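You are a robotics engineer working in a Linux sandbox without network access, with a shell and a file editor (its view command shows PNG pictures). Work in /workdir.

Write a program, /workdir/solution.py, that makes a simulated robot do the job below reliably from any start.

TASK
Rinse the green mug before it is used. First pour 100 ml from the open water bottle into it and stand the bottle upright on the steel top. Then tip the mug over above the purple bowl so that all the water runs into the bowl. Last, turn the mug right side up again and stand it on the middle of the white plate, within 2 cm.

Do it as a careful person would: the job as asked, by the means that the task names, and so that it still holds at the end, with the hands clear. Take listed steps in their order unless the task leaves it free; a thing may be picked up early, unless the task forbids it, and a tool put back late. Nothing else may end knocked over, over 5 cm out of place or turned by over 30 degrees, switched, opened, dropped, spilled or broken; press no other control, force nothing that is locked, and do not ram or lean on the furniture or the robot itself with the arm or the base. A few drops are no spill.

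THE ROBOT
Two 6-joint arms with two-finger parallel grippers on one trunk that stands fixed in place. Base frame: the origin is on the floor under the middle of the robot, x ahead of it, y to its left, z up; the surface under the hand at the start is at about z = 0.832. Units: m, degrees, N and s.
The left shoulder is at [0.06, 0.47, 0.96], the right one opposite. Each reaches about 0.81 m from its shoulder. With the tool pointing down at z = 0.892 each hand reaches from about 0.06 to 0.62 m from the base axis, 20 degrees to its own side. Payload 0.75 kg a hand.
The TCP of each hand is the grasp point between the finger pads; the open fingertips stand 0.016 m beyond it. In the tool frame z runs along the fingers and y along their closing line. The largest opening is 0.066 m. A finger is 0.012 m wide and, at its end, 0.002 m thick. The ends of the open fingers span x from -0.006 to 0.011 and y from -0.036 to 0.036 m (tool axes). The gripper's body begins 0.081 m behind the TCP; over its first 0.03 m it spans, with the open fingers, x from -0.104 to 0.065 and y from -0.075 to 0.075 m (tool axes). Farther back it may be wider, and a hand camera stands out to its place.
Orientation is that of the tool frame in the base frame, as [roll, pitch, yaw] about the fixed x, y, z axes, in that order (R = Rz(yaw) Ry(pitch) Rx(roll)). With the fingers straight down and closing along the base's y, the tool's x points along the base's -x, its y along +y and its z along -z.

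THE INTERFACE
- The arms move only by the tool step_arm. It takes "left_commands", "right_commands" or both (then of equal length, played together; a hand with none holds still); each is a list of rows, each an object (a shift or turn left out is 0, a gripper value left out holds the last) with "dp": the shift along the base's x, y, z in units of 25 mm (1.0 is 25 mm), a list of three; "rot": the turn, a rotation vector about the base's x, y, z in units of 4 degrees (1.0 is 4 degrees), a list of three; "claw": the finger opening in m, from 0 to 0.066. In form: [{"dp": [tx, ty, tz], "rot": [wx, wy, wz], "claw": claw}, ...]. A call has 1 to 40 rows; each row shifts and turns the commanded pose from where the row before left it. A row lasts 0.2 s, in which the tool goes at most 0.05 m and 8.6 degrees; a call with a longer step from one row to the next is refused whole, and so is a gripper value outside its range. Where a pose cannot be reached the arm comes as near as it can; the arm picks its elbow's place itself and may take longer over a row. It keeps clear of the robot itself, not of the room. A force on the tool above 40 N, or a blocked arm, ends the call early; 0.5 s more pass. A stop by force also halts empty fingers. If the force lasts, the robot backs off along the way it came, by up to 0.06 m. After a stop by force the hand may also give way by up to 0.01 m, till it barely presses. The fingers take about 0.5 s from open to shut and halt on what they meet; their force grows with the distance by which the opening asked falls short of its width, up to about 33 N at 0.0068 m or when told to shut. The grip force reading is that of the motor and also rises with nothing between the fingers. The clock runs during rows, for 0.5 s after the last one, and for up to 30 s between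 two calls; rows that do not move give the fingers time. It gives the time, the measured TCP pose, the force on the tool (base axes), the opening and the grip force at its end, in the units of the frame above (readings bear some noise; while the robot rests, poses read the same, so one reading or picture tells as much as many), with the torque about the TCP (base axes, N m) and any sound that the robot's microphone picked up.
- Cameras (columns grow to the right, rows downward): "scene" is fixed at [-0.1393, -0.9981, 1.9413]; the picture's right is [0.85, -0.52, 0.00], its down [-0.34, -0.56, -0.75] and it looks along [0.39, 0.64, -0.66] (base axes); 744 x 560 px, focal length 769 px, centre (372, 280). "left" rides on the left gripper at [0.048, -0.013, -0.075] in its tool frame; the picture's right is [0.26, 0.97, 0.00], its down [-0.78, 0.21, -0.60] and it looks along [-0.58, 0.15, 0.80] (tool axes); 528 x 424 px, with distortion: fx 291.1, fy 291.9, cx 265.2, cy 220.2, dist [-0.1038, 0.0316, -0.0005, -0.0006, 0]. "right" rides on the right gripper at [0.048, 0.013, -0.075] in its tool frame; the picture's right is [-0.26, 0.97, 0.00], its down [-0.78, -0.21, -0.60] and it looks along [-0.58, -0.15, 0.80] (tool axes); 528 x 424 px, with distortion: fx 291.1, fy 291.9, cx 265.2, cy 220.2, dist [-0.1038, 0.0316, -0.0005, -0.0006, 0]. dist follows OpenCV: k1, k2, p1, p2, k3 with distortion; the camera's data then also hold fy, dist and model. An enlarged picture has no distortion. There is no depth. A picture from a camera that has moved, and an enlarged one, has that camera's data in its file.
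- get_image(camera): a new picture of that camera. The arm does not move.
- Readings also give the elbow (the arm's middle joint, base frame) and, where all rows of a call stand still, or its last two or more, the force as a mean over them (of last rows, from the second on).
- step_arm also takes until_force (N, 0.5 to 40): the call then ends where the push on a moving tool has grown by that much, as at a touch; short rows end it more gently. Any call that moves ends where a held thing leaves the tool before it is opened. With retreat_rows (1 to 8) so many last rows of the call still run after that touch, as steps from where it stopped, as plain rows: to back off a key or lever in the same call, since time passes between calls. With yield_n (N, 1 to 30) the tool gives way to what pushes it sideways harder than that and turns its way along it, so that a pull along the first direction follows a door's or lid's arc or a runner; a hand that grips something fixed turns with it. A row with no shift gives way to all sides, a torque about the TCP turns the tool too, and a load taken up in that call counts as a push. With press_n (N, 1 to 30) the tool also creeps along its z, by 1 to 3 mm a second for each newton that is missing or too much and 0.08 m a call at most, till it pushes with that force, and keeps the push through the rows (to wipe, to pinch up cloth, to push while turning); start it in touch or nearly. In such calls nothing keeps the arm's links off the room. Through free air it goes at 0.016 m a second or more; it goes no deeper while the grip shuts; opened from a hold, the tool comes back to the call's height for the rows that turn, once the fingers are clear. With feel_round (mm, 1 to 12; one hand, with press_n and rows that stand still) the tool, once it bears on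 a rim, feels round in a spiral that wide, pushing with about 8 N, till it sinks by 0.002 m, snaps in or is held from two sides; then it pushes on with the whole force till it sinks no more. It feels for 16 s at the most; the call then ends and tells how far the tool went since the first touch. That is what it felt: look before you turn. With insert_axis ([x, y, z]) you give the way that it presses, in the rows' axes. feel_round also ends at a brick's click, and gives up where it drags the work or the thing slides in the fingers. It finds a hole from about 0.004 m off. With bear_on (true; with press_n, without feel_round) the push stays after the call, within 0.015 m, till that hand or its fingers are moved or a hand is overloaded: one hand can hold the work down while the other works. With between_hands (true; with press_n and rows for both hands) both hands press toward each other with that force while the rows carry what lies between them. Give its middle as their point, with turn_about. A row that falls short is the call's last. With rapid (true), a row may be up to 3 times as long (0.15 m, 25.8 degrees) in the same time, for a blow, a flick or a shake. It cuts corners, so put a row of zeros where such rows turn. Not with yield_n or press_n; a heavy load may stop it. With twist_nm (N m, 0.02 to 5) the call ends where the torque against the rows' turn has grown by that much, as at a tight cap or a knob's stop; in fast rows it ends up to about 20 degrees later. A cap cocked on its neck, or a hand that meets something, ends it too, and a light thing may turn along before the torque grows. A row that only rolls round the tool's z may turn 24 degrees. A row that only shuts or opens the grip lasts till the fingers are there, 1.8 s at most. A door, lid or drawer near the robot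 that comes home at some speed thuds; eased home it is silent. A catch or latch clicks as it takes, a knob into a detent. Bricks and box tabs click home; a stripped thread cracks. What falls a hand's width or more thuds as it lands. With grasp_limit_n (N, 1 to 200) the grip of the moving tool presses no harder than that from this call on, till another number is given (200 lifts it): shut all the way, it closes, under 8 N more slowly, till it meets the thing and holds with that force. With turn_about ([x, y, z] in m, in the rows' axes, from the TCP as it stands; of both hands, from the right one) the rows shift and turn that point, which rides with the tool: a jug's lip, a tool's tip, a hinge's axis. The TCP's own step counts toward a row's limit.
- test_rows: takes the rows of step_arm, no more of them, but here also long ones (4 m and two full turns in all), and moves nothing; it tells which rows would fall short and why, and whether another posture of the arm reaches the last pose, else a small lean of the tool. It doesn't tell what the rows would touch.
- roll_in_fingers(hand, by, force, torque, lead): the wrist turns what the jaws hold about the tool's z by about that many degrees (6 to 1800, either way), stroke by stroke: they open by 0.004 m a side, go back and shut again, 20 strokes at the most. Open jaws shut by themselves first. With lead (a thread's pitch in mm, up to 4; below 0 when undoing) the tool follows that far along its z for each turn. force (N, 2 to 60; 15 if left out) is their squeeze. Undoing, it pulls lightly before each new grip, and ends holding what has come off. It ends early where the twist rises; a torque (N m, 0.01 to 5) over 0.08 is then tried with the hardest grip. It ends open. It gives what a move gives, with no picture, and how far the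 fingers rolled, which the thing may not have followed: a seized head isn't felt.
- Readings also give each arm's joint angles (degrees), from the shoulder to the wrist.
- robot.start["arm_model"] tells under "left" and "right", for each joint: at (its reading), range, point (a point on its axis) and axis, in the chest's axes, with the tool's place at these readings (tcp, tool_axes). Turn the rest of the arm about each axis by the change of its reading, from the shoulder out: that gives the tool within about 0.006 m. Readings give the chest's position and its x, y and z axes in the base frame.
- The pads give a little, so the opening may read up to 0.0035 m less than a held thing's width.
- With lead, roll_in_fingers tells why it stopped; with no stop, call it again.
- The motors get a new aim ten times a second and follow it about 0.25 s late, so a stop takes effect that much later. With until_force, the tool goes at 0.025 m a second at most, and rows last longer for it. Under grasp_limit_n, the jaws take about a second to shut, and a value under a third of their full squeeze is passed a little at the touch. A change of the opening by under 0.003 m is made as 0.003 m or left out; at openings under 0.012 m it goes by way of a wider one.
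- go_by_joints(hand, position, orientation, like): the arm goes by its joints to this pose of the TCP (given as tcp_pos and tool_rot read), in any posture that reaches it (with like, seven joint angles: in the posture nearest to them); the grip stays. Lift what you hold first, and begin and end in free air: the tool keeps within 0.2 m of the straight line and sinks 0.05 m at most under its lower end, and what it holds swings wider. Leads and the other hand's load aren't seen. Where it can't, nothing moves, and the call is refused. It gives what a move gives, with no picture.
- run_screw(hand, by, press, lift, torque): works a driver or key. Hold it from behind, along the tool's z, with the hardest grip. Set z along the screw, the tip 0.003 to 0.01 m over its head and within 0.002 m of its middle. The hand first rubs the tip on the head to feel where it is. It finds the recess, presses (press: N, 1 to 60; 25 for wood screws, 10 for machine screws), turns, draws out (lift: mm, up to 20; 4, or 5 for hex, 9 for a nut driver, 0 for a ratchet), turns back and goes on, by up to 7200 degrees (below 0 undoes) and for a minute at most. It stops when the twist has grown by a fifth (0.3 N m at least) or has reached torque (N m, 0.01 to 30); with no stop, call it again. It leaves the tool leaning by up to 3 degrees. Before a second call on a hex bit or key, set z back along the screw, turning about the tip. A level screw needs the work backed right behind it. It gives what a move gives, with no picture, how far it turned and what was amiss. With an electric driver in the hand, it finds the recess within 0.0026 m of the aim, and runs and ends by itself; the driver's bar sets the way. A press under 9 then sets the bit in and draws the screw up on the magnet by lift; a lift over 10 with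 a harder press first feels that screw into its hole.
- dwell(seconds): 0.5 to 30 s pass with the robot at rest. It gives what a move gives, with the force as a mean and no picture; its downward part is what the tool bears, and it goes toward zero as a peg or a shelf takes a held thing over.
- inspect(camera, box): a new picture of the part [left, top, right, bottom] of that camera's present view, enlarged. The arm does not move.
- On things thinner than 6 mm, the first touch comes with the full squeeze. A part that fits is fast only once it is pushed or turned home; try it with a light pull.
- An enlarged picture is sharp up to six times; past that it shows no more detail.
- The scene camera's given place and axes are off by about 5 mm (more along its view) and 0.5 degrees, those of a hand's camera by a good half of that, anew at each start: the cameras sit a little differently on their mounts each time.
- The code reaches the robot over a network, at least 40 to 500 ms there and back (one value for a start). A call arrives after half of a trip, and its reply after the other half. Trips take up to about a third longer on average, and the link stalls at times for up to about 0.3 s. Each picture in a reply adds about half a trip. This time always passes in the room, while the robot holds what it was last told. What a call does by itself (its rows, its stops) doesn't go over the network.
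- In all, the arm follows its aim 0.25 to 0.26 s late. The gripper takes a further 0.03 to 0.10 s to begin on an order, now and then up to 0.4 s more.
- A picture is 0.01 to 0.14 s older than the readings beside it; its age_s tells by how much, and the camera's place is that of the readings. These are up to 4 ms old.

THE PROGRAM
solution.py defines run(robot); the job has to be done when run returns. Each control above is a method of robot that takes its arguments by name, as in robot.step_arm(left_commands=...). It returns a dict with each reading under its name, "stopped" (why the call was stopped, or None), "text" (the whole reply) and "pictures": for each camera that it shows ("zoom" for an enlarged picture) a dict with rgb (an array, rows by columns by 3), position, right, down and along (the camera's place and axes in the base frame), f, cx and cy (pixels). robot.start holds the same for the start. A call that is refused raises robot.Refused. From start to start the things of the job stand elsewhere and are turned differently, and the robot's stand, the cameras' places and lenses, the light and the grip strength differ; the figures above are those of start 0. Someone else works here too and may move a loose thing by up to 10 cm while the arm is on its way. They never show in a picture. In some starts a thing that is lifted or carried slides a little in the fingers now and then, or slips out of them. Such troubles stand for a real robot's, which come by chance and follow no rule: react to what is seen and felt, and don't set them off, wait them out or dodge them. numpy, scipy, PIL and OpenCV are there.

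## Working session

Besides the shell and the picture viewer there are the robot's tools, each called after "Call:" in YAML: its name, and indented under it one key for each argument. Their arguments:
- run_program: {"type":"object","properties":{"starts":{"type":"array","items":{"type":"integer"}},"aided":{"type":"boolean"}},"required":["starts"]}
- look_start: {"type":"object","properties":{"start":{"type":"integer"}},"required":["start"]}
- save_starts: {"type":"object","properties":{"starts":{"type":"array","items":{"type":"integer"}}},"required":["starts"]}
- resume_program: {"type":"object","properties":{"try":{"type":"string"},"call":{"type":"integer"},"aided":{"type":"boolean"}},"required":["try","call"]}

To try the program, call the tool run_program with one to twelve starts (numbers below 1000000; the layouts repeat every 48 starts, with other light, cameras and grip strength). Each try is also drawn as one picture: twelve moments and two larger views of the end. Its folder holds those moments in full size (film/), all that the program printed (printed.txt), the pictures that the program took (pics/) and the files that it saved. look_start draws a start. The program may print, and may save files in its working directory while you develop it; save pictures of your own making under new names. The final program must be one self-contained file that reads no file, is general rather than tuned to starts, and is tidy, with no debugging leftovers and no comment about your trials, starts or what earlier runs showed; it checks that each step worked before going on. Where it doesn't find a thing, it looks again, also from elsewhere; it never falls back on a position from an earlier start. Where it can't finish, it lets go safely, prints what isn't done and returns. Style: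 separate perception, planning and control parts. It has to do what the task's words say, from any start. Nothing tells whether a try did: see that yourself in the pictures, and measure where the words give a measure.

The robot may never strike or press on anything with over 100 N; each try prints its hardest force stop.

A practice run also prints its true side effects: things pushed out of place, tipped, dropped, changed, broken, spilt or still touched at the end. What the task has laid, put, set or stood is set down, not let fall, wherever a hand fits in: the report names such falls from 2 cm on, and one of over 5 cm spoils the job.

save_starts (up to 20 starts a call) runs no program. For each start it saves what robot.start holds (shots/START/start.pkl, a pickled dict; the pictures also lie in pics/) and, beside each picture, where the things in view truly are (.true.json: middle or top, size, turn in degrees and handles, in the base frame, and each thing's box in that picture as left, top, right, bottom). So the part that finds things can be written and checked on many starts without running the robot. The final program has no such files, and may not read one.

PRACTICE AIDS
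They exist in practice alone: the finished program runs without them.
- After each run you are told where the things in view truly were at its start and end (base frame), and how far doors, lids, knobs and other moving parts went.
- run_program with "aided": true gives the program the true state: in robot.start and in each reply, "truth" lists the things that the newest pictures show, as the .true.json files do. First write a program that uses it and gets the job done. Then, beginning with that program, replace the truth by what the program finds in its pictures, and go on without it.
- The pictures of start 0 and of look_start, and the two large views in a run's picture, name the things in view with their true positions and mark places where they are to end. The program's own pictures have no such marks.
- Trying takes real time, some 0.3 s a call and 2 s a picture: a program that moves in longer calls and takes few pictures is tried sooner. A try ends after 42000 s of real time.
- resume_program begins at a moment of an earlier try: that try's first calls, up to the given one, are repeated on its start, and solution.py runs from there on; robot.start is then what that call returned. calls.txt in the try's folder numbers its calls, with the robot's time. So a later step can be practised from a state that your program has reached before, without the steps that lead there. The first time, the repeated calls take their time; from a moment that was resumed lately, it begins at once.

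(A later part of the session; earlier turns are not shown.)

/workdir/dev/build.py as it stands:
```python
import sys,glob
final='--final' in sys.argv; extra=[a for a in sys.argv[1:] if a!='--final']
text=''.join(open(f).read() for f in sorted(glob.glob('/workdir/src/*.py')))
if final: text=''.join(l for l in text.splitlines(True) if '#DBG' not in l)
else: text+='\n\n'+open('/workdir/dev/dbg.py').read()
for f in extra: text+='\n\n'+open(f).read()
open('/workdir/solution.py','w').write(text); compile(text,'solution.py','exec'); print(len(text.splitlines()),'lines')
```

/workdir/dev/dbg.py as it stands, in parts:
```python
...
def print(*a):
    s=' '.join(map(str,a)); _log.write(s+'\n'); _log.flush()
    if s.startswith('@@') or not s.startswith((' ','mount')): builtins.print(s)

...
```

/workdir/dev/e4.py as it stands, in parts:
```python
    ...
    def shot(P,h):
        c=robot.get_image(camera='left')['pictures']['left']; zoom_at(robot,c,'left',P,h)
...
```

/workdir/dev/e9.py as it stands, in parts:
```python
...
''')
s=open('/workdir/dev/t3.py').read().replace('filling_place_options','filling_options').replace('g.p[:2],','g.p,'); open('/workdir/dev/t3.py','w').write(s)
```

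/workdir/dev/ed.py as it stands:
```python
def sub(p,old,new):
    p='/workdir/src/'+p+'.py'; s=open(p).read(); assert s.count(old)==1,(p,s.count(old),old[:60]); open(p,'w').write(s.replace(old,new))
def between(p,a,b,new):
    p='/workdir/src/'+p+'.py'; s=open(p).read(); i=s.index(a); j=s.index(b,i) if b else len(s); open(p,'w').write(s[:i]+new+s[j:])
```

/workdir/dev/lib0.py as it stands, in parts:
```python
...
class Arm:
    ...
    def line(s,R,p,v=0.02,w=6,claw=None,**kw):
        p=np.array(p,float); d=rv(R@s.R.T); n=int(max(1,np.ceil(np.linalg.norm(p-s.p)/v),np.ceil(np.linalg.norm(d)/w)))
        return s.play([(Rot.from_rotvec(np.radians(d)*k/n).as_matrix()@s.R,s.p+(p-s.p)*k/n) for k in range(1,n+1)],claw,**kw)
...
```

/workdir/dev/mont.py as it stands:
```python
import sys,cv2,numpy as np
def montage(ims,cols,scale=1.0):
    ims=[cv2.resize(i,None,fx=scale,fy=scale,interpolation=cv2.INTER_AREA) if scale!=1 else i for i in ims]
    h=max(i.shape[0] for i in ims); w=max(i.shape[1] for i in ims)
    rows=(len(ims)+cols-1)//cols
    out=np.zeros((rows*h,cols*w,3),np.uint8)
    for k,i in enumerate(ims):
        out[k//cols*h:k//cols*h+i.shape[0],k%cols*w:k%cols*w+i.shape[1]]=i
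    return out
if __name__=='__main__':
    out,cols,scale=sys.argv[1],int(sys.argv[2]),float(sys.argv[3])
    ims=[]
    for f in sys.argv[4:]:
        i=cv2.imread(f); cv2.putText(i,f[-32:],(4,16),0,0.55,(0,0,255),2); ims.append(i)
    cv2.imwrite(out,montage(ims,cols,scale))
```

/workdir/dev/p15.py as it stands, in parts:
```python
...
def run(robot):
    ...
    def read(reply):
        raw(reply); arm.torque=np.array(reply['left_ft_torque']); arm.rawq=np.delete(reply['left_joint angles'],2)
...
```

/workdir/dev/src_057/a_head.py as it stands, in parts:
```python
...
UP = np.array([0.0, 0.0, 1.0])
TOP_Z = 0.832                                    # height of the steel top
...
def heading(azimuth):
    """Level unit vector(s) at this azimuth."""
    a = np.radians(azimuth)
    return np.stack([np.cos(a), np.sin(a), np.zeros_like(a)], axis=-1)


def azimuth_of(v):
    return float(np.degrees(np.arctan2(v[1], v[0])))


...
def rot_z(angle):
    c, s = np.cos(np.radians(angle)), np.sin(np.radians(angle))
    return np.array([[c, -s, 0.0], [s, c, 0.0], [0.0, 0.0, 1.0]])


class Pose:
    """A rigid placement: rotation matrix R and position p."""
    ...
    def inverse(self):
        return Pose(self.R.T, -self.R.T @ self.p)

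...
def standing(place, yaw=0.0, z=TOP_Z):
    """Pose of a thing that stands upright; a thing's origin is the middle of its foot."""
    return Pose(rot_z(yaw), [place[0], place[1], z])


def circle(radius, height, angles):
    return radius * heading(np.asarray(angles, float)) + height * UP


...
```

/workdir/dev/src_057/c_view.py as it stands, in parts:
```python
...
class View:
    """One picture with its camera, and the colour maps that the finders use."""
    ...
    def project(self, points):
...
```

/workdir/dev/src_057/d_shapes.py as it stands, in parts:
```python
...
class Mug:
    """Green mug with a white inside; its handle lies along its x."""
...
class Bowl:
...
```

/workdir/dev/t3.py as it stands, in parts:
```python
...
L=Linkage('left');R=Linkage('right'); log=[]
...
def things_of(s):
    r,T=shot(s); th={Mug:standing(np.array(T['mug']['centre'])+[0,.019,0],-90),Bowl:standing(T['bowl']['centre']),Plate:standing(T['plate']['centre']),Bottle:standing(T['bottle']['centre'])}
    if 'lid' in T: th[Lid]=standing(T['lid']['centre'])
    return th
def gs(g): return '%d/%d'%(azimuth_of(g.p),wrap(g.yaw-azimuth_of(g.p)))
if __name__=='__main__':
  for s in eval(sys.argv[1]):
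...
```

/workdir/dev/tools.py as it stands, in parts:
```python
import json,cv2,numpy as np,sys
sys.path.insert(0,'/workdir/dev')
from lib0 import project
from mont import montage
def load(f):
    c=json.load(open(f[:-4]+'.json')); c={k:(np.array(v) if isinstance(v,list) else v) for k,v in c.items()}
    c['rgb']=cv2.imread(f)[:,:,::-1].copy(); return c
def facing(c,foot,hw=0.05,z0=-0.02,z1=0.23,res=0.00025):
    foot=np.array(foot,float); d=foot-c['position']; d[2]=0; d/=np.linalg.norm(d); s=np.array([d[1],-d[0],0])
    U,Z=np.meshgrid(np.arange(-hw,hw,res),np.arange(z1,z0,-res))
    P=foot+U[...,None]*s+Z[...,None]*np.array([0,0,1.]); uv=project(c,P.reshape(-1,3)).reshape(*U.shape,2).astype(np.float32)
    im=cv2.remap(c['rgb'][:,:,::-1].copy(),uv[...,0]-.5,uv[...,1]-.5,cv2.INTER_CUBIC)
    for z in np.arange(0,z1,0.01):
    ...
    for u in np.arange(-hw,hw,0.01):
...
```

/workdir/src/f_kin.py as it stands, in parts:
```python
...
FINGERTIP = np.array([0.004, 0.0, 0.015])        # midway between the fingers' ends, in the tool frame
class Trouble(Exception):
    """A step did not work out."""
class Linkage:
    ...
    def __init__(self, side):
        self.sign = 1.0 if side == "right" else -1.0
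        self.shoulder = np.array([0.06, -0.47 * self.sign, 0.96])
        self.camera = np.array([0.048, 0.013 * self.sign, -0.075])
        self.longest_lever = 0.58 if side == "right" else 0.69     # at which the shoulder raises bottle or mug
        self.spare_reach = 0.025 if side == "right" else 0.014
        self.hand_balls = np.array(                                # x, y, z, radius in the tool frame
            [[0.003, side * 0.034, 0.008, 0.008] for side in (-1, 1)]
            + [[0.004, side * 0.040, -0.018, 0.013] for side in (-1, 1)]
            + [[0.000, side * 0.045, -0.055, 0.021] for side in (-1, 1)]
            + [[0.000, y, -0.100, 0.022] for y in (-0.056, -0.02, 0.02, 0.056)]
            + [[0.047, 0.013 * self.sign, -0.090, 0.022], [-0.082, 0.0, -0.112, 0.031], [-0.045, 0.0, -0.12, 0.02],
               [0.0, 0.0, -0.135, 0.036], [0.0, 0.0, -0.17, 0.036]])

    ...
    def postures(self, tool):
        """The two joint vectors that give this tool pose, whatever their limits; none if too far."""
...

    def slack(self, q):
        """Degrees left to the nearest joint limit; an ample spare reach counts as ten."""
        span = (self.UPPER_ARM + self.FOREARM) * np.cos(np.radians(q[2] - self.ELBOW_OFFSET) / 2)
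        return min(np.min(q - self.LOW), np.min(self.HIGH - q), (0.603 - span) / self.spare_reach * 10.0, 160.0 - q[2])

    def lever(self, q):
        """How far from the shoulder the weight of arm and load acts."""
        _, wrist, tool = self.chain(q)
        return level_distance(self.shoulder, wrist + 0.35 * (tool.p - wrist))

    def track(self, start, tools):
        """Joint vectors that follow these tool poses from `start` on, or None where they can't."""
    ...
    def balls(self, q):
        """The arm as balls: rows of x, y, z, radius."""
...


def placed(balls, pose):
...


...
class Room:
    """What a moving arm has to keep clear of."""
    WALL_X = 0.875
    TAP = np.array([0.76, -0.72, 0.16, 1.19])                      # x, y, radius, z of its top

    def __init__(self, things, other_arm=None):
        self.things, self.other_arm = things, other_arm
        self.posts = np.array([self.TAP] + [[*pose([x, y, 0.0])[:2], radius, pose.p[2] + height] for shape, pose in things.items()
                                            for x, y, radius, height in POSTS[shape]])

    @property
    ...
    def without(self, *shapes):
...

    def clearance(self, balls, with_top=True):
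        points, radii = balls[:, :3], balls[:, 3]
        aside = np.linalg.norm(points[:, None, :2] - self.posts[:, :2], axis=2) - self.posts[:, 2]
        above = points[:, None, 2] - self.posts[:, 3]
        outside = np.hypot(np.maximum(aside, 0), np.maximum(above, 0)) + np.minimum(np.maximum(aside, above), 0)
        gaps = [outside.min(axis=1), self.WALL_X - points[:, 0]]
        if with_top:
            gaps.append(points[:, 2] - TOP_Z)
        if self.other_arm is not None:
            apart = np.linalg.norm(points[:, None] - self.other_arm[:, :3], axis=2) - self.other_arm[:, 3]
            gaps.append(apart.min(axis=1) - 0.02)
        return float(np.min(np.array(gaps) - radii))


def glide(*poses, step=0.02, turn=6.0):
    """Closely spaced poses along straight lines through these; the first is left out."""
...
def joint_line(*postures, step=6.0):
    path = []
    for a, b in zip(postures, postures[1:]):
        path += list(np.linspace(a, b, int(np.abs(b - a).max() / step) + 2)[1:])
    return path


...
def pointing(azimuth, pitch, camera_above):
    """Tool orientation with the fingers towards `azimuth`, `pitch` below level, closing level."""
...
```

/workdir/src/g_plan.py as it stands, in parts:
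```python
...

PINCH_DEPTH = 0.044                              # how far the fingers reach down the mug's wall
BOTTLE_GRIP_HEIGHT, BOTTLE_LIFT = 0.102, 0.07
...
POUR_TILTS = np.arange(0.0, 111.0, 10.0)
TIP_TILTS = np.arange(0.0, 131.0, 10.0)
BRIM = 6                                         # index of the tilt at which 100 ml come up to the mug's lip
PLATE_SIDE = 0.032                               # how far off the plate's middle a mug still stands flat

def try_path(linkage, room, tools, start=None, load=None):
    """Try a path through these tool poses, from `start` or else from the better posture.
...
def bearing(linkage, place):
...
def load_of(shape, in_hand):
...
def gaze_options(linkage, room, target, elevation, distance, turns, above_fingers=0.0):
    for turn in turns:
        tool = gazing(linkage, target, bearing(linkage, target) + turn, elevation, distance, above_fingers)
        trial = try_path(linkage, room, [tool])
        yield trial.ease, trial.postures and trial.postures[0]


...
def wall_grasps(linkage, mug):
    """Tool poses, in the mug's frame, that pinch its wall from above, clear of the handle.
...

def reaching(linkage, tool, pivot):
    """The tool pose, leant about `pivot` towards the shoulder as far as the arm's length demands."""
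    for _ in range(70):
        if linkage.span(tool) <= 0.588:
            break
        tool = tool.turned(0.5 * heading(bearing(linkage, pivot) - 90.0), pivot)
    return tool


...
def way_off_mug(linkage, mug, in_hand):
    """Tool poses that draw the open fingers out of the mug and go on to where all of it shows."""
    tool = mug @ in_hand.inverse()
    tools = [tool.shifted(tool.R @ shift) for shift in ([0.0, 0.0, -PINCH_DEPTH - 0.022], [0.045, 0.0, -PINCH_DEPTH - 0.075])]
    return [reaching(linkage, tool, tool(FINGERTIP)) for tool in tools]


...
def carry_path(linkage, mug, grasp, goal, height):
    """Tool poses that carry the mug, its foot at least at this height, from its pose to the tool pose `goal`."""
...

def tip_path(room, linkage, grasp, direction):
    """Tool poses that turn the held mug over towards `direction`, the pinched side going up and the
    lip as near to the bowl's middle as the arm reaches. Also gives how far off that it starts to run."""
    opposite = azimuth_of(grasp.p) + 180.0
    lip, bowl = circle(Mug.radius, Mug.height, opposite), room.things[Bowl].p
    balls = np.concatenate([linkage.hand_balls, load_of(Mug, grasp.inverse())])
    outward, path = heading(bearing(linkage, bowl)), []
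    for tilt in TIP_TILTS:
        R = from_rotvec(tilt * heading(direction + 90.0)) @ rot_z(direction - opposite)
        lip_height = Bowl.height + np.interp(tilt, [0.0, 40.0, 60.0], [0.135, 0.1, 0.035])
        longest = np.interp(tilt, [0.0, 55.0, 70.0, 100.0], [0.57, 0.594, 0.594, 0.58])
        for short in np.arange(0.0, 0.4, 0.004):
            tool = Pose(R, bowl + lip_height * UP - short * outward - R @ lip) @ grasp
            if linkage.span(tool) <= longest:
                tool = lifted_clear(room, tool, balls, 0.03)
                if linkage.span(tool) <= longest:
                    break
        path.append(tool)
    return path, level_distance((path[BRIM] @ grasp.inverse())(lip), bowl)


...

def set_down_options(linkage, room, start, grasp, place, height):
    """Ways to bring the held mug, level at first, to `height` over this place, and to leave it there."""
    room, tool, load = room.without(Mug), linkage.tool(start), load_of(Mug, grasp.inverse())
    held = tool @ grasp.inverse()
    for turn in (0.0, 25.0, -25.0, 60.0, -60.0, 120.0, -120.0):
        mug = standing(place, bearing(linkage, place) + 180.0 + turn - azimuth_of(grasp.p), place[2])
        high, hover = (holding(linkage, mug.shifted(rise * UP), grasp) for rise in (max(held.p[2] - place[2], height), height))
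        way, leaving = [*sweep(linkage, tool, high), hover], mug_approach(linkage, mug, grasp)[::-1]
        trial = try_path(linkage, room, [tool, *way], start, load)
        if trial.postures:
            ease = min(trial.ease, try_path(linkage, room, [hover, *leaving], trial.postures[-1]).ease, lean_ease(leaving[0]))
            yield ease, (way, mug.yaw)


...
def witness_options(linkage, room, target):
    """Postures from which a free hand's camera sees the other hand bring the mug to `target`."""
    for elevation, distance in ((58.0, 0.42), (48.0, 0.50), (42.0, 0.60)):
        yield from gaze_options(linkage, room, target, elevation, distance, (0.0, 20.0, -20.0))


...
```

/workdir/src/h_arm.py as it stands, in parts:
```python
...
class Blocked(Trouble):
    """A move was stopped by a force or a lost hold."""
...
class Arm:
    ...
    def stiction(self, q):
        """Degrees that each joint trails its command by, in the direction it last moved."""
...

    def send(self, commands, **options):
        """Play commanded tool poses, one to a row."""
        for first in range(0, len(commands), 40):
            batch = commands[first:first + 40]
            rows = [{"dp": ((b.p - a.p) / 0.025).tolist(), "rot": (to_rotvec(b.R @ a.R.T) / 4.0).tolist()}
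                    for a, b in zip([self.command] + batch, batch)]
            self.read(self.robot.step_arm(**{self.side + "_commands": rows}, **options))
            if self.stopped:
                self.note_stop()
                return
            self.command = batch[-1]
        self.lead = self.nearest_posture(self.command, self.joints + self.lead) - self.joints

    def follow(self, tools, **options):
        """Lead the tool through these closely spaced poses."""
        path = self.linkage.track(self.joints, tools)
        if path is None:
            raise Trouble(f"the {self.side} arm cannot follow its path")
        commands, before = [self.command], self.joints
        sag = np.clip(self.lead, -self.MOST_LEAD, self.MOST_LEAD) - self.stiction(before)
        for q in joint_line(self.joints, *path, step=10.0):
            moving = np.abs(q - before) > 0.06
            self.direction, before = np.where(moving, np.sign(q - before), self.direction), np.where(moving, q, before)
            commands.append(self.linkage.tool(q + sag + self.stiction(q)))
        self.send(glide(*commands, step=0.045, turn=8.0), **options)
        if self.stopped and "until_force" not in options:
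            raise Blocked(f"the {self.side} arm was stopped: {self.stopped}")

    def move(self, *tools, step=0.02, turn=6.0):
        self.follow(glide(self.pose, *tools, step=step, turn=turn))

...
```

```bash
cd /workdir; cp -r src dev/src_060; cat > /tmp/e1.py <<'EOF'
import sys; sys.path.insert(0,'dev')
from ed import *
# ---- kinematics
sub('f_kin','''        self.spare_reach = 0.025 if side == "right" else 0.014
''','''        self.spare_reach = 0.025 if side == "right" else 0.014
        self.outstretched = 0.56 if side == "right" else 0.51      # span at which friction under load nears a force stop
''')
between('f_kin','    def slack(self, q):','    def lever(self, q):','''    def span_at(self, q):
        return (self.UPPER_ARM + self.FOREARM) * np.cos(np.radians(q[2] - self.ELBOW_OFFSET) / 2)

    def slack(self, q):
        """Degrees left to the nearest joint limit; an ample spare reach counts as ten."""
        reach = (0.603 - self.span_at(q)) / self.spare_reach * 10.0
        return min(np.min(q - self.LOW), np.min(self.HIGH - q), reach, 160.0 - q[2])

''')
sub('f_kin','int(np.abs(b - a).max() / step) + 2)[1:])\n    return path\n','''int(np.max(np.abs(b - a) / step)) + 2)[1:])
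    return path


def in_stairs(linkage, start, path):
    """The path with shoulder and elbow taking turns wherever they would work against each other in
    an outstretched arm, as their friction would add up to a force stop. The raising joint goes first."""
    stairs, climbing = [start], []
    for before, q in zip([start, *path], [*path, None]):
        opposed = (q is not None and np.prod((q - before)[1:3]) < 0.0
                   and max(linkage.span_at(q), linkage.span_at(before)) > linkage.outstretched)
        if climbing and (not opposed or abs(before[2] - stairs[-1][2]) > 12.0):
            corner = (stairs[-1] + before) / 2
            rise = np.abs(before - stairs[-1])[1:3] / 2
            corner += [0.0, -rise[0], -rise[1], 0.0, rise.sum() * np.cos(np.radians(corner[3])), 0.0]
            stairs += joint_line(stairs[-1], corner, before, step=np.array([2.0, 2.0, 3.0, 6.0, 6.0, 7.0]))
        climbing = opposed
        if q is not None and not opposed:
            stairs.append(q)
    return stairs[1:]
''')
sub('f_kin','stairs, climbing = [start], []','stairs, climbing = [start], False')
# ---- arm
between('h_arm','    def follow(self, tools, **options):','    def move(self, *tools','''    def trace(self, path):
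        """Lead the joints through these closely spaced postures. In an outstretched arm, whichever of
        shoulder and elbow rests is eased towards the way of the other."""
        commands, before = [self.command], self.joints
        sag = np.clip(self.lead, -self.MOST_LEAD, self.MOST_LEAD) - self.stiction(before)
        for q in joint_line(self.joints, *in_stairs(self.linkage, self.joints, path), step=10.0):
            moving = np.abs(q - before) > 0.06
            self.direction, before = np.where(moving, np.sign(q - before), self.direction), np.where(moving, q, before)
            if moving[1] != moving[2] and self.linkage.span_at(q) > self.linkage.outstretched:
                self.direction[1:3] = self.direction[1 if moving[1] else 2] * np.where(moving[1:3], 1.0, 0.4)
            commands.append(self.linkage.tool(q + sag + self.stiction(q)))
        self.send(glide(*commands, step=0.045, turn=8.0))
        if self.stopped:
            raise Blocked(f"the {self.side} arm was stopped: {self.stopped}")

    def follow(self, tools):
        """Lead the tool through these closely spaced poses."""
        path = self.linkage.track(self.joints, tools)
        if path is None:
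            raise Trouble(f"the {self.side} arm cannot follow its path")
        self.trace(path)

''')
sub('h_arm','def send(self, commands, **options):','def send(self, commands):')
sub('h_arm','''rows}, **options))
''','''rows}))
            if np.linalg.norm(self.force) > 27: print("    force", self.side, self.force, self.joints.round(), round(self.linkage.span_at(self.joints), 3), self.direction[1:3], self.time)  #DBG
''')
# ---- plan
sub('g_plan','PINCH_DEPTH = 0.044 ','PINCH_DEPTH = 0.056 ')
sub('g_plan','''TIP_TILTS = np.arange(0.0, 131.0, 10.0)
BRIM = 6                                         # index of the tilt at which 100 ml come up to the mug's lip
''','''TIP_TILTS = np.arange(0.0, 151.0, 10.0)
LEANING, BRIMMING, DRAINED = 3, 6, 10            # indices of those tilts, for a mug with 100 ml
''')
sub('g_plan','''        yield trial.ease, trial.postures and trial.postures[0]
''','''        yield min(trial.ease, (0.592 - linkage.span(tool)) / 0.02), trial.postures and trial.postures[0]
''')
sub('g_plan','def reaching(linkage, tool, pivot):','def reaching(linkage, tool, pivot, span=0.588):')
sub('g_plan','''    for _ in range(70):
        if linkage.span(tool) <= 0.588:''','''    for _ in range(110):
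        if linkage.span(tool) <= span:''')
sub('g_plan','''    return [reaching(linkage, tool, tool(FINGERTIP)) for tool in tools]''','''    return [reaching(linkage, tool, tool(FINGERTIP), span) for tool, span in zip(tools, (0.588, 0.56))]''')
between('g_plan','def tip_path(','def set_down_options(','''def tip_path(linkage, room, grasp):
    """Postures that turn the held mug over towards the shoulder, the pinched side going up; also how
    far from the bowl's middle the water starts to run.

    The elbow rests, while the shoulder lowers the mug as far as the bowl allows."""
    bowl, lip = room.things[Bowl].p, grasp.inverse()(circle(Mug.radius, Mug.height, azimuth_of(grasp.p) + 180.0))
    ahead = bearing(linkage, bowl)
    upright, brimming = (pointing(ahead, 90.0 - tilt, camera_above=True) @ rot_z(-90.0 * np.sign(lip[1]))
                         for tilt in TIP_TILTS[[0, BRIMMING]])
    lip_heights = bowl[2] + Bowl.height + np.interp(TIP_TILTS, [0.0, 40.0, 60.0], [0.135, 0.11, 0.035])
    aim = bowl + (lip_heights[BRIMMING] - bowl[2]) * UP - 0.025 * heading(ahead)
    span = min(linkage.span(Pose(brimming, aim - brimming @ lip)), 0.596)
    level = linkage.postures(Pose(upright, linkage.shoulder + span * heading(ahead) - linkage.HAND * UP))[0]
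    load, path, rise = load_of(Mug, grasp.inverse()), [], 6.0
    for tilt, lip_height in zip(TIP_TILTS[::-1], lip_heights[::-1]):
        for rise in np.arange(rise, 60.1, 0.5):
            q = level + [0.0, -rise, 0.0, 0.0, rise - tilt, 0.0]
            tool = linkage.tool(q)
            if tool(lip)[2] > lip_height and room.clearance(np.concatenate([linkage.balls(q), placed(load, tool)])) > 0.028:
                break
        path.insert(0, q)
    return path, np.linalg.norm((linkage.tool(path[BRIMMING])(lip) - bowl - 0.13 * UP) * [1.0, 1.0, 0.6])


def tip_options(linkage, room, before, grasp, start=None):
    """The way on from the tool poses `before` to where the held mug can be tipped over the bowl."""
    room = room.without(Mug)
    tipping, off = tip_path(linkage, room, grasp)
    first = linkage.tool(tipping[0])
    first = reaching(linkage, first, first.p, 0.57)
    way = carry_path(linkage, before[-1] @ grasp.inverse(), grasp, first, TOP_Z + Bowl.height + 0.04)
    trial = try_path(linkage, room, before + way, start, load_of(Mug, grasp.inverse()))
    yield min(trial.ease, (0.09 - off) / 0.03), trial.postures and (trial.postures[0], way)


''')
sub('g_plan','elevation, distance, (0.0, 20.0, -20.0))','elevation, distance, (0.0, 20.0, -20.0), above_fingers=-12.0)')
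EOF
python3 /tmp/e1.py; cat dev/base.py; cat > dev/t10.py <<'EOF'
exec(open('/workdir/dev/t3.py').read().split("if __name__")[0])
for s in eval(sys.argv[1]):
    th=things_of(s); room=Room(th).without(Mug)
    for g in list(wall_grasps(L,standing(th[Mug].p,-120)))[:int(sys.argv[2])]:
        P,off=tip_path(L,room,g); lip=g.inverse()(circle(Mug.radius,Mug.height,azimuth_of(g.p)+180))
        print(s,gs(g),'off',round(off,3),'span',round(L.span_at(P[0]),3),P[0].round(),'lever',round(max(map(L.lever,P)),3))
        print('   ',*['%d:%d/%d/%d'%(t,q[1],*(1e3*((L.tool(q)(lip)-th[Bowl]([0,0,.095]))@rot_z(bearing(L,th[Bowl].p)))[[0,2]])) for t,q in zip(TIP_TILTS,P)])
EOF
python3 dev/build.py; python3 dev/t10.py '[14,4,29,0,21,28,9,42]' 1
```

```text
import sys,pickle,json,glob,time,os; sys.path.insert(0,'/workdir/dev')
for f in sorted(glob.glob('/workdir/src/*.py')): exec(compile(open(f).read(),f,'exec'))
from tools import load,montage,facing
np.set_printoptions(precision=3,suppress=True,linewidth=200)
def shot(s):
    r=pickle.load(open(f'/workdir/shots/{s}/start.pkl','rb')); T={}
    for c in('scene','left','right'):
        for t in json.load(open(f'/workdir/shots/{s}/pics/000_{c}.true.json'))['things']: T[t['name'].split()[-1]]=t
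    return r,T
2077 lines
14 -118/96 off 0.081 span 0.546 [25. 24. 63.  0. 93. 90.] lever 0.611
    0:24/-192/138 10:27/-153/128 20:29/-121/131 30:30/-98/146 40:33/-73/146 50:35/-55/152 60:39/-40/150 70:41/-35/158 80:43/-37/169 90:45/-46/184 100:47/-59/191 110:47/-79/215 120:47/-102/234 130:47/-129/249 140:47/-158/259 150:47/-188/265
4 -98/96 off 0.081 span 0.522 [17. 19. 72. -0. 89. 90.] lever 0.587
    0:18/-194/135 10:21/-157/130 20:23/-123/130 30:24/-102/149 40:27/-74/146 50:30/-56/154 60:34/-41/149 70:36/-36/157 80:38/-38/170 90:40/-46/185 100:42/-59/193 110:42/-79/212 120:42/-102/232 130:42/-129/247 140:42/-158/257 150:42/-188/262
29 -100/96 off 0.083 span 0.501 [22. 13. 80. -0. 87. 90.] lever 0.566
    0:13/-198/135 10:15/-160/132 20:18/-127/132 30:19/-103/148 40:22/-76/147 50:25/-57/151 60:29/-42/152 70:32/-36/157 80:34/-38/170 90:36/-46/182 100:38/-59/191 110:38/-79/210 120:38/-102/229 130:38/-129/244 140:38/-158/255 150:38/-188/260
0 -127/96 off 0.082 span 0.477 [27.  8. 87.  0. 85. 90.] lever 0.543
    0:7/-203/137 10:10/-164/132 20:13/-128/130 30:14/-105/146 40:18/-78/146 50:21/-58/151 60:25/-43/150 70:27/-38/160 80:30/-39/170 90:32/-46/182 100:34/-60/192 110:35/-78/207 120:35/-102/227 130:35/-129/242 140:35/-157/252 150:35/-188/257
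21 -107/96 off 0.084 span 0.458 [17.  3. 93. -0. 84. 90.] lever 0.523
    0:3/-207/136 10:6/-165/129 20:9/-130/128 30:10/-108/148 40:14/-79/146 50:17/-60/152 60:21/-44/152 70:24/-38/160 80:26/-39/170 90:28/-47/183 100:31/-59/190 110:32/-78/205 120:32/-102/225 130:32/-129/240 140:32/-157/250 150:32/-188/255
28 -96/96 off 0.084 span 0.43 [ 21.  -3. 101.   0.  82.  90.] lever 0.495
    0:-3/-213/136 10:0/-171/130 20:3/-134/127 30:4/-112/148 40:8/-81/144 50:11/-62/153 60:16/-45/151 70:19/-39/160 80:21/-40/172 90:24/-47/182 100:26/-60/190 110:28/-78/202 120:28/-102/222 130:28/-128/237 140:28/-157/247 150:28/-187/253
9 -118/96 off 0.087 span 0.375 [ 28. -17. 115.   0.  82.  90.] lever 0.44
    0:-16/-231/137 10:-12/-185/130 20:-7/-142/124 30:-6/-121/145 40:-1/-88/144 50:1/-67/153 60:6/-49/153 70:10/-41/159 80:13/-41/170 90:16/-48/183 100:19/-60/190 110:21/-78/197 120:21/-101/216 130:21/-128/231 140:21/-157/242 150:21/-187/247
42 -114/96 off 0.091 span 0.309 [ 22. -38. 130.  -0.  88.  90.] lever 0.372
    0:-37/-269/136 10:-30/-212/129 20:-23/-161/124 30:-21/-132/137 40:-17/-103/147 50:-11/-76/152 60:-5/-55/154 70:0/-44/157 80:3/-43/169 90:6/-50/182 100:9/-61/190 110:13/-78/195 120:14/-101/209 130:14/-128/224 140:14/-156/235 150:14/-187/240
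```

```bash
cd /workdir; sed -i 's/rot_z(-90.0 \* np.sign(lip\[1\]))/rot_z(90.0 * np.sign(lip[1]))/' src/g_plan.py; python3 dev/t10.py '[14,4,29,0,21,28,9,42]' 1
```

```text
14 -118/96 off 0.069 span 0.596 [ 25.  42.  32.  -0. 106. -90.] lever 0.662
    0:41/-287/140 10:41/-258/129 20:41/-228/124 30:42/-195/119 40:43/-158/110 50:48/-112/77 60:53/-68/37 70:55/-40/36 80:57/-16/39 90:60/4/35 100:62/16/48 110:62/22/78 120:62/22/109 130:62/17/139 140:62/7/168 150:62/-8/195
4 -98/96 off 0.084 span 0.596 [ 17.  42.  32.  -0. 106. -90.] lever 0.638
    0:41/-263/140 10:41/-234/129 20:41/-204/124 30:42/-171/119 40:43/-135/110 50:46/-95/96 60:46/-69/111 70:46/-45/131 80:46/-25/154 90:46/-10/180 100:46/0/209 110:46/5/239 120:48/15/246 130:54/26/221 140:62/30/168 150:62/15/195
29 -100/96 off 0.03 span 0.594 [ 22.  40.  34.   0. 105. -90.] lever 0.646
    0:40/-246/143 10:40/-217/133 20:40/-185/123 30:41/-152/118 40:42/-117/114 50:47/-69/76 60:51/-28/47 70:52/-1/56 80:52/17/80 90:52/33/106 100:52/44/135 110:53/50/160 120:57/60/145 130:61/60/139 140:61/50/168 150:61/34/194
0 -127/96 off 0.032 span 0.571 [ 27.  31.  50.   0.  98. -90.] lever 0.637
    0:31/-247/142 10:31/-219/131 20:31/-188/126 30:32/-153/117 40:33/-119/113 50:38/-68/73 60:42/-29/50 70:44/-1/55 80:47/26/45 90:51/47/37 100:53/60/46 110:53/66/76 120:53/66/106 130:53/61/137 140:53/50/165 150:53/35/192
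21 -107/96 off 0.03 span 0.553 [ 17.  26.  60.  -0.  95. -90.] lever 0.618
    0:25/-249/142 10:25/-220/131 20:25/-190/126 30:26/-155/117 40:27/-120/113 50:33/-70/75 60:38/-27/45 70:39/-1/55 80:42/26/46 90:46/47/39 100:48/61/44 110:48/66/74 120:48/67/104 130:48/61/135 140:48/51/163 150:48/36/190
28 -96/96 off 0.03 span 0.526 [ 21.  19.  71.  -0.  90. -90.] lever 0.592
    0:18/-251/141 10:18/-223/130 20:18/-193/124 30:19/-157/116 40:20/-123/113 50:26/-70/74 60:31/-28/46 70:32/-2/57 80:36/26/45 90:40/49/35 100:43/62/41 110:43/68/71 120:43/68/102 130:43/63/132 140:43/52/161 150:43/37/187
9 -118/96 off 0.031 span 0.473 [ 28.   6.  89.   0.  85. -90.] lever 0.54
    0:6/-260/142 10:6/-231/131 20:6/-198/122 30:7/-165/119 40:9/-126/110 50:15/-72/73 60:21/-28/46 70:22/-2/58 80:27/28/41 90:31/50/35 100:34/65/35 110:34/70/66 120:34/70/96 130:34/65/126 140:34/55/155 150:34/40/182
42 -114/96 off 0.031 span 0.411 [ 22.  -9. 106.   0.  83. -90.] lever 0.476
    0:-8/-271/140 10:-8/-242/130 20:-8/-212/124 30:-7/-175/116 40:-5/-136/110 50:2/-77/75 60:9/-29/45 70:10/-1/55 80:15/29/44 90:20/53/36 100:24/68/36 110:25/74/59 120:25/75/90 130:25/70/120 140:25/59/149 150:25/44/175
```

```bash
cd /workdir; cat > /tmp/w.py <<'EOF'
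exec(open('/workdir/dev/t3.py').read().split("if __name__")[0])
Room.WALL_X=2
rows=[]
for s in range(48):
    r,T=shot(s); th=things_of(s); room=Room(th).without(Mug); g=next(wall_grasps(L,standing(th[Mug].p,-120)))
    P,off=tip_path(L,room,g); load=load_of(Mug,g.inverse())
    B=np.concatenate([placed(load,L.tool(q)) for q in P]); b=B[np.argmax(B[:,0])]
    top=T['top']; c=top.get('top',top.get('centre'))
    rows.append((c[0],T['bowl']['centre'][0],s,round(b[0]+.007,3),round(b[1],2),round(b[2],2)))
print(top,list(T))
for r in sorted(rows): print(tuple(map(float,r)),end=' ')
EOF
python3 /tmp/w.py; python3 dev/mont.py /tmp/m117.png 2 1 shots/4/pics/000_scene.png shots/14/pics/000_scene.png
```

```text
Traceback (most recent call last):
  File "/tmp/w.py", line 8, in <module>
    top=T['top']; c=top.get('top',top.get('centre'))
        ~^^^^^^^
KeyError: 'top'
```

View /tmp/m117.png

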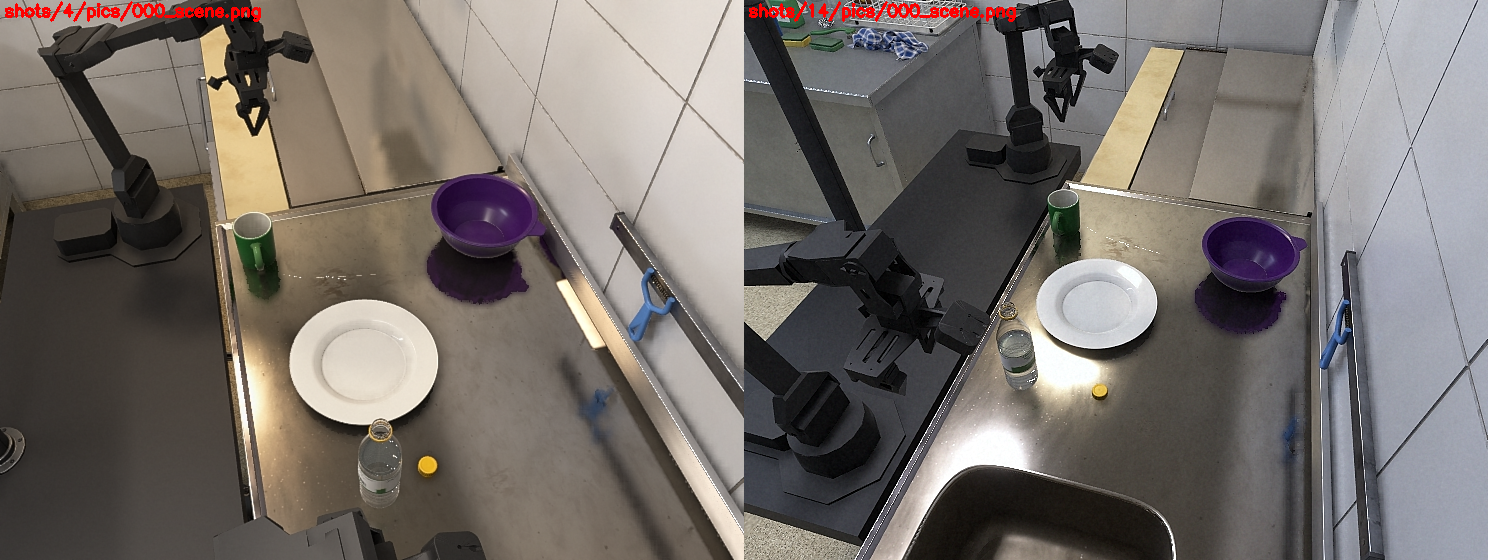

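```bash
cd /workdir; cat > /tmp/w.py <<'EOF'
exec(open('/workdir/dev/t3.py').read().split("if __name__")[0])
Room.WALL_X=2
rows=[]
for s in range(48):
    r,T=shot(s); th=things_of(s); room=Room(th).without(Mug); g=next(wall_grasps(L,standing(th[Mug].p,-120)))
    P,off=tip_path(L,room,g); load=load_of(Mug,g.inverse())
    B=np.concatenate([placed(load,L.tool(q)) for q in P]); b=B[np.argmax(B[:,0])]
    rows.append((T['lid']['centre'][0] if 'lid' in T else 0,T['bowl']['centre'][0],s,b[0]+.007,b[1]))
for r in sorted(rows): print('%.2f:%.3f(%d)%.3f/%.2f'%r,end='  ')
print(json.load(open('start0/pics/000_scene.json')).keys(), json.load(open('shots/4/pics/000_scene.true.json')).keys())
ims=[]
for s in (4,14):
    r,T=shot(s); v=View(r['pictures']['scene']); im=np.ascontiguousarray(v.rgb[:,:,::-1].astype(np.uint8)); x0=T['lid']['centre'][0]+.06
    for dx,c in((.33,(0,0,255)),(.35,(0,255,0)),(.37,(255,0,0))):
        for z in (.832,):
            uv=v.project(np.array([[x0+dx,-.3,z],[x0+dx,.47,z]])).astype(int); cv2.line(im,tuple(uv[0]),tuple(uv[1]),c,1)
    ims.append(cv2.resize(im[100:460,380:740],None,fx=2,fy=2))
cv2.imwrite('/tmp/m118.png',np.hstack(ims))
EOF
python3 /tmp/w.py
```

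```text
0.00:0.561(31)0.722/0.34  0.00:0.680(45)0.803/0.06  0.00:0.702(47)0.840/0.13  0.00:0.718(39)0.872/0.33  0.00:0.736(12)0.889/0.35  0.00:0.737(25)0.861/0.18  0.00:0.745(20)0.895/0.30  0.00:0.750(26)0.871/0.21  0.00:0.752(4)0.885/0.25  0.00:0.759(30)0.899/0.32  0.00:0.760(22)0.900/0.33  0.00:0.763(41)0.881/0.24  0.00:0.771(13)0.907/0.36  0.00:0.772(38)0.898/0.31  0.00:0.776(32)0.902/0.34  0.00:0.776(46)0.903/0.35  0.48:0.531(42)0.690/0.25  0.48:0.535(40)0.693/0.24  0.48:0.567(9)0.719/0.16  0.48:0.615(6)0.769/0.22  0.48:0.643(34)0.792/0.13  0.48:0.648(28)0.801/0.22  0.48:0.662(0)0.810/0.12  0.48:0.665(1)0.773/0.01  0.48:0.678(19)0.823/0.10  0.48:0.681(16)0.822/0.09  0.48:0.681(37)0.813/0.08  0.48:0.687(17)0.839/0.22  0.48:0.689(21)0.842/0.27  0.48:0.692(15)0.841/0.15  0.48:0.695(11)0.839/0.13  0.48:0.696(3)0.846/0.17  0.48:0.697(36)0.848/0.18  0.48:0.698(18)0.846/0.14  0.48:0.723(7)0.875/0.24  0.48:0.724(8)0.876/0.26  0.48:0.725(5)0.870/0.20  0.48:0.726(43)0.853/0.16  0.48:0.729(23)0.851/0.16  0.48:0.732(10)0.866/0.19  0.48:0.736(14)0.846/0.14  0.48:0.752(24)0.861/0.19  0.48:0.762(35)0.884/0.25  0.53:0.711(29)0.861/0.19  0.53:0.716(44)0.840/0.13  0.53:0.725(27)0.849/0.16  0.53:0.736(2)0.888/0.28  0.53:0.739(33)0.862/0.19  dict_keys(['position', 'right', 'down', 'along', 'f', 'cx', 'cy', 'age_s']) dict_keys(['time_s', 'things'])Traceback (most recent call last):
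  File "/tmp/w.py", line 13, in <module>
    r,T=shot(s); v=View(r['pictures']['scene']); im=np.ascontiguousarray(v.rgb[:,:,::-1].astype(np.uint8)); x0=T['lid']['centre'][0]+.06
                                                                                                               ~^^^^^^^
KeyError: 'lid'
```

View /tmp/m118.png

```text
The path /tmp/m118.png does not exist. Please provide a valid path.
```

```bash
cd /workdir; cat > /tmp/w.py <<'EOF'
exec(open('/workdir/dev/t3.py').read().split("if __name__")[0])
ims=[]
for s in (4,35,13,32,46,22,38,30):
    r,T=shot(s); v=View(r['pictures']['scene']); im=np.ascontiguousarray(v.rgb[:,:,::-1].astype(np.uint8)); im=cv2.resize(im,None,fx=2,fy=2)
    for x,c in((.87,(0,0,255)),(.90,(0,255,0)),(.93,(255,0,0)),(.96,(0,255,255))):
        for y in np.arange(-.1,.5,.03):
            cv2.circle(im,tuple((2*v.project(np.array([x,y,.832]))).astype(int)),2,c,-1)
    u=(2*v.project(np.array([.85,.2,.9]))).astype(int); u=np.clip(u,[190,220],[1488-190,1120-220])
    ims.append(im[u[1]-220:u[1]+220,u[0]-190:u[0]+190])
cv2.imwrite('/tmp/m118.png',np.vstack([np.hstack(ims[:4]),np.hstack(ims[4:])]))
EOF
python3 /tmp/w.py
```

```text
(no output)
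```

View /tmp/m118.png

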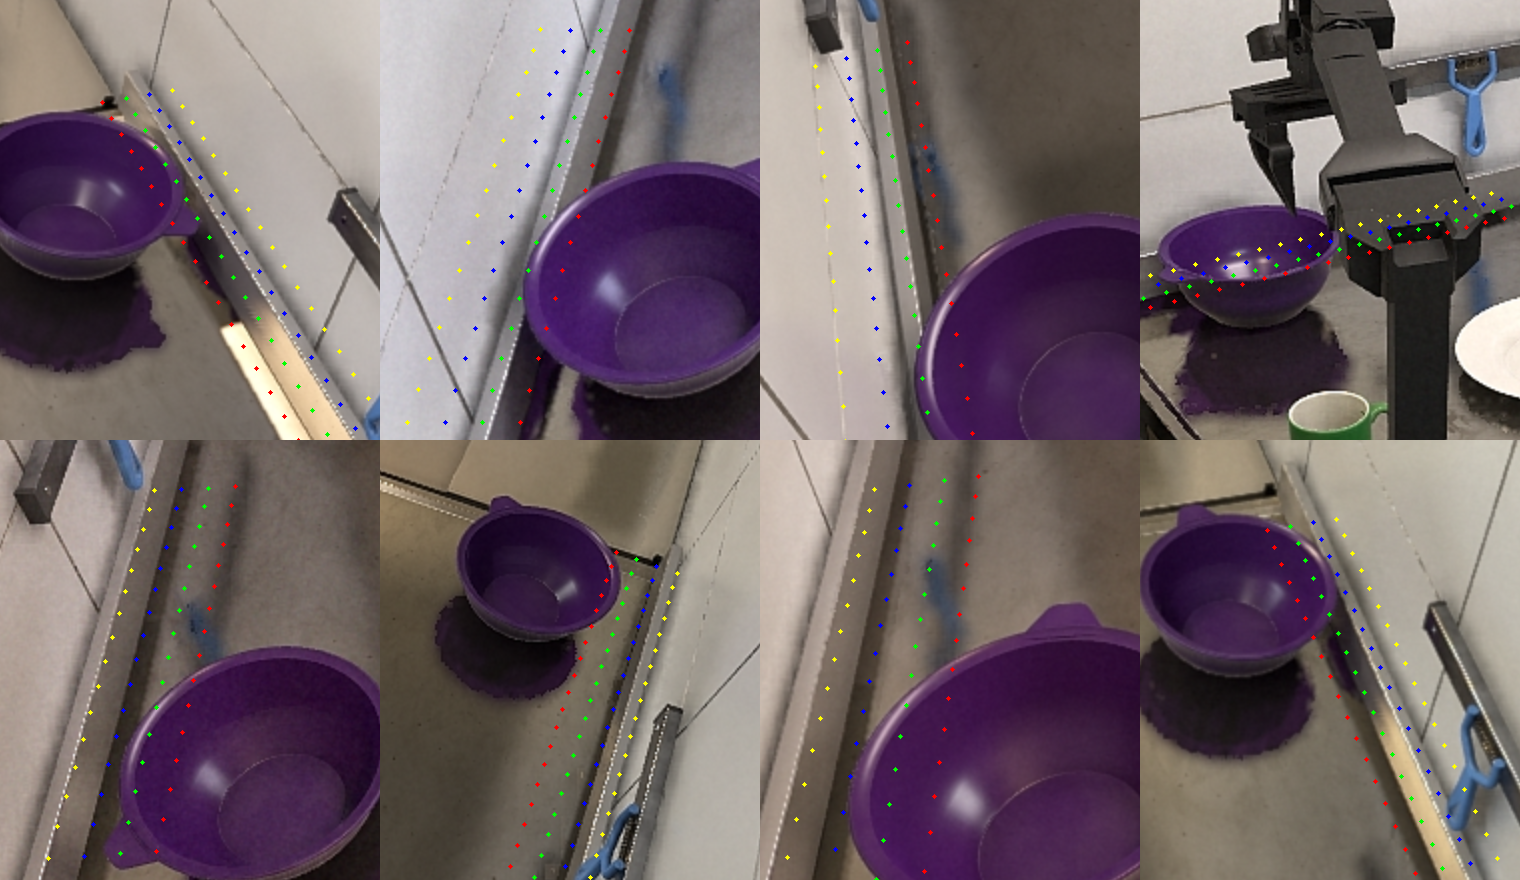

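```bash
cd /workdir; cat > /tmp/e2.py <<'EOF'
import sys; sys.path.insert(0,'dev')
from ed import *
sub('f_kin','WALL_X = 0.875','WALL_X = 0.89')
sub('f_kin','def clearance(self, balls, with_top=True):','def clearance(self, balls, with_top=True, with_wall=True):')
sub('f_kin','''        gaps = [outside.min(axis=1), self.WALL_X - points[:, 0]]
''','''        gaps = [outside.min(axis=1)]
        if with_wall:
            gaps.append(self.WALL_X - points[:, 0])
''')
between('g_plan','def tip_path(','def tip_options(','''def tip_postures(linkage, room, base, lip, load):
    """Postures that tilt the load in the arm's plane, each as low over the bowl as the rest of the way
    allows. Above the posture `base` only the shoulder lowers it, below that only the elbow."""
    lip_heights = room.things[Bowl].p[2] + Bowl.height + np.interp(TIP_TILTS, [0.0, 40.0, 60.0], [0.135, 0.11, 0.03])
    path, rise = [], -8.0
    for tilt, lip_height in zip(TIP_TILTS[::-1], lip_heights[::-1]):
        for rise in np.arange(rise, 45.1, 0.5):
            shoulder, elbow = max(rise, 0.0), 2.0 * max(-rise, 0.0)
            q = base + [0.0, -shoulder, elbow, 0.0, shoulder - elbow - tilt, 0.0]
            tool = linkage.tool(q)
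            balls = np.concatenate([linkage.balls(q), placed(load, tool)])
            if tool(lip)[2] > lip_height and room.clearance(balls, with_wall=False) > 0.025:
                break
        path.insert(0, q)
    return path


def tip_path(linkage, room, grasp):
    """Postures that turn the held mug over towards the shoulder, the pinched side going up and the
    foot clear of the wall; also how far from the bowl's middle the water starts to run."""
    lip = grasp.inverse()(circle(Mug.radius, Mug.height, azimuth_of(grasp.p) + 180.0))
    load, middle = load_of(Mug, grasp.inverse()), room.things[Bowl]((Bowl.height + 0.035) * UP)
    ahead = bearing(linkage, middle)
    upright, brimming = (pointing(ahead, 90.0 - tilt, camera_above=True) @ rot_z(90.0 * np.sign(lip[1]))
                         for tilt in TIP_TILTS[[0, BRIMMING]])
    wrist = middle - 0.025 * heading(ahead) - brimming @ (lip + linkage.HAND * UP) - linkage.shoulder
    for span in min(np.linalg.norm(wrist), 0.596) - np.arange(0.0, 0.1, 0.004):
        reach = np.sqrt(span ** 2 - wrist[2] ** 2) * heading(ahead) + (wrist[2] - linkage.HAND) * UP
        path = tip_postures(linkage, room, linkage.postures(Pose(upright, linkage.shoulder + reach))[0], lip, load)
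        if max(placed(load, linkage.tool(q))[:, 0].max() for q in path) < Room.WALL_X - 0.028:
            break
    return path, np.linalg.norm(linkage.tool(path[BRIMMING])(lip) - middle)


''')
EOF
python3 /tmp/e2.py; python3 dev/t10.py '[14,13,32,46,35,4,29,21,42]' 1
```

```text
14 -118/96 off 0.068 span 0.596 [ 25.  42.  32.   0. 106. -90.] lever 0.646
    0:41/-288/142 10:41/-259/131 20:41/-229/126 30:42/-194/116 40:43/-159/112 50:48/-111/74 60:54/-67/34 70:54/-43/33 80:54/-25/30 90:54/-13/31 100:54/-4/49 110:54/1/79 120:54/1/110 130:54/-3/140 140:54/-14/169 150:54/-29/196
13 -111/96 off 0.054 span 0.584 [  8.  36.  42.  -0. 101. -90.] lever 0.63
    0:36/-273/139 10:36/-245/129 20:36/-215/123 30:36/-182/118 40:38/-145/110 50:43/-96/73 60:48/-53/35 70:48/-31/33 80:48/-14/36 90:48/-5/31 100:48/2/50 110:48/8/80 120:48/8/111 130:48/3/141 140:48/-7/170 150:48/-22/196
32 -77/96 off 0.061 span 0.588 [ 11.  38.  39.  -0. 103. -90.] lever 0.635
    0:37/-280/140 10:37/-251/129 20:37/-221/124 30:38/-188/119 40:39/-151/110 50:44/-103/73 60:50/-60/34 70:50/-37/33 80:50/-20/30 90:50/-9/31 100:50/-1/50 110:50/3/80 120:50/3/110 130:50/-1/141 140:50/-11/169 150:50/-26/196
46 -79/96 off 0.064 span 0.584 [ 11.  36.  42.   0. 101. -90.] lever 0.63
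    0:36/-283/139 10:36/-254/129 20:36/-224/123 30:36/-191/118 40:38/-154/110 50:43/-106/73 60:48/-63/34 70:48/-40/33 80:48/-24/30 90:48/-14/31 100:48/-6/50 110:48/-1/80 120:48/-1/111 130:48/-6/141 140:48/-16/170 150:48/-31/196
35 -98/96 off 0.057 span 0.596 [ 17.  42.  32.  -0. 106. -90.] lever 0.646
    0:41/-276/142 10:41/-248/131 20:41/-218/126 30:42/-182/116 40:43/-148/112 50:48/-99/74 60:54/-56/35 70:54/-32/33 80:54/-13/35 90:54/-1/31 100:54/6/49 110:54/12/79 120:54/12/110 130:54/7/140 140:54/-2/169 150:54/-17/196
4 -98/96 off 0.045 span 0.596 [ 17.  42.  32.  -0. 106. -90.] lever 0.647
    0:41/-264/142 10:41/-235/131 20:41/-205/126 30:42/-170/116 40:43/-136/112 50:48/-87/74 60:54/-44/34 70:54/-20/38 80:54/0/41 90:54/10/31 100:54/19/49 110:54/24/79 120:54/24/110 130:54/19/140 140:54/9/169 150:54/-5/196
29 -100/96 off 0.028 span 0.594 [ 22.  41.  34.  -0. 105. -90.] lever 0.644
    0:40/-245/141 10:40/-216/131 20:40/-186/125 30:41/-151/116 40:42/-116/112 50:47/-68/74 60:52/-26/40 70:53/-1/54 80:53/17/41 90:53/28/31 100:53/36/49 110:53/42/79 120:53/42/110 130:53/37/140 140:53/27/169 150:53/12/196
21 -107/96 off 0.03 span 0.553 [ 17.  26.  60.  -0.  94. -90.] lever 0.599
    0:25/-248/141 10:25/-220/130 20:25/-190/125 30:26/-154/116 40:27/-120/112 50:33/-68/70 60:38/-27/44 70:39/-1/54 80:39/10/42 90:39/13/34 100:39/20/53 110:39/25/83 120:39/25/113 130:39/20/144 140:39/10/172 150:39/-4/199
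42 -114/96 off 0.03 span 0.411 [ 22.  -8. 106.  -0.  82. -90.] lever 0.449
    0:-8/-270/140 10:-8/-242/129 20:-8/-212/124 30:-7/-176/118 40:-5/-137/112 50:3/-75/71 60:10/-27/41 70:11/-1/54 80:11/-6/37 90:11/-13/35 100:11/-3/64 110:11/2/94 120:11/2/125 130:11/-2/155 140:11/-12/184 150:11/-28/210
```

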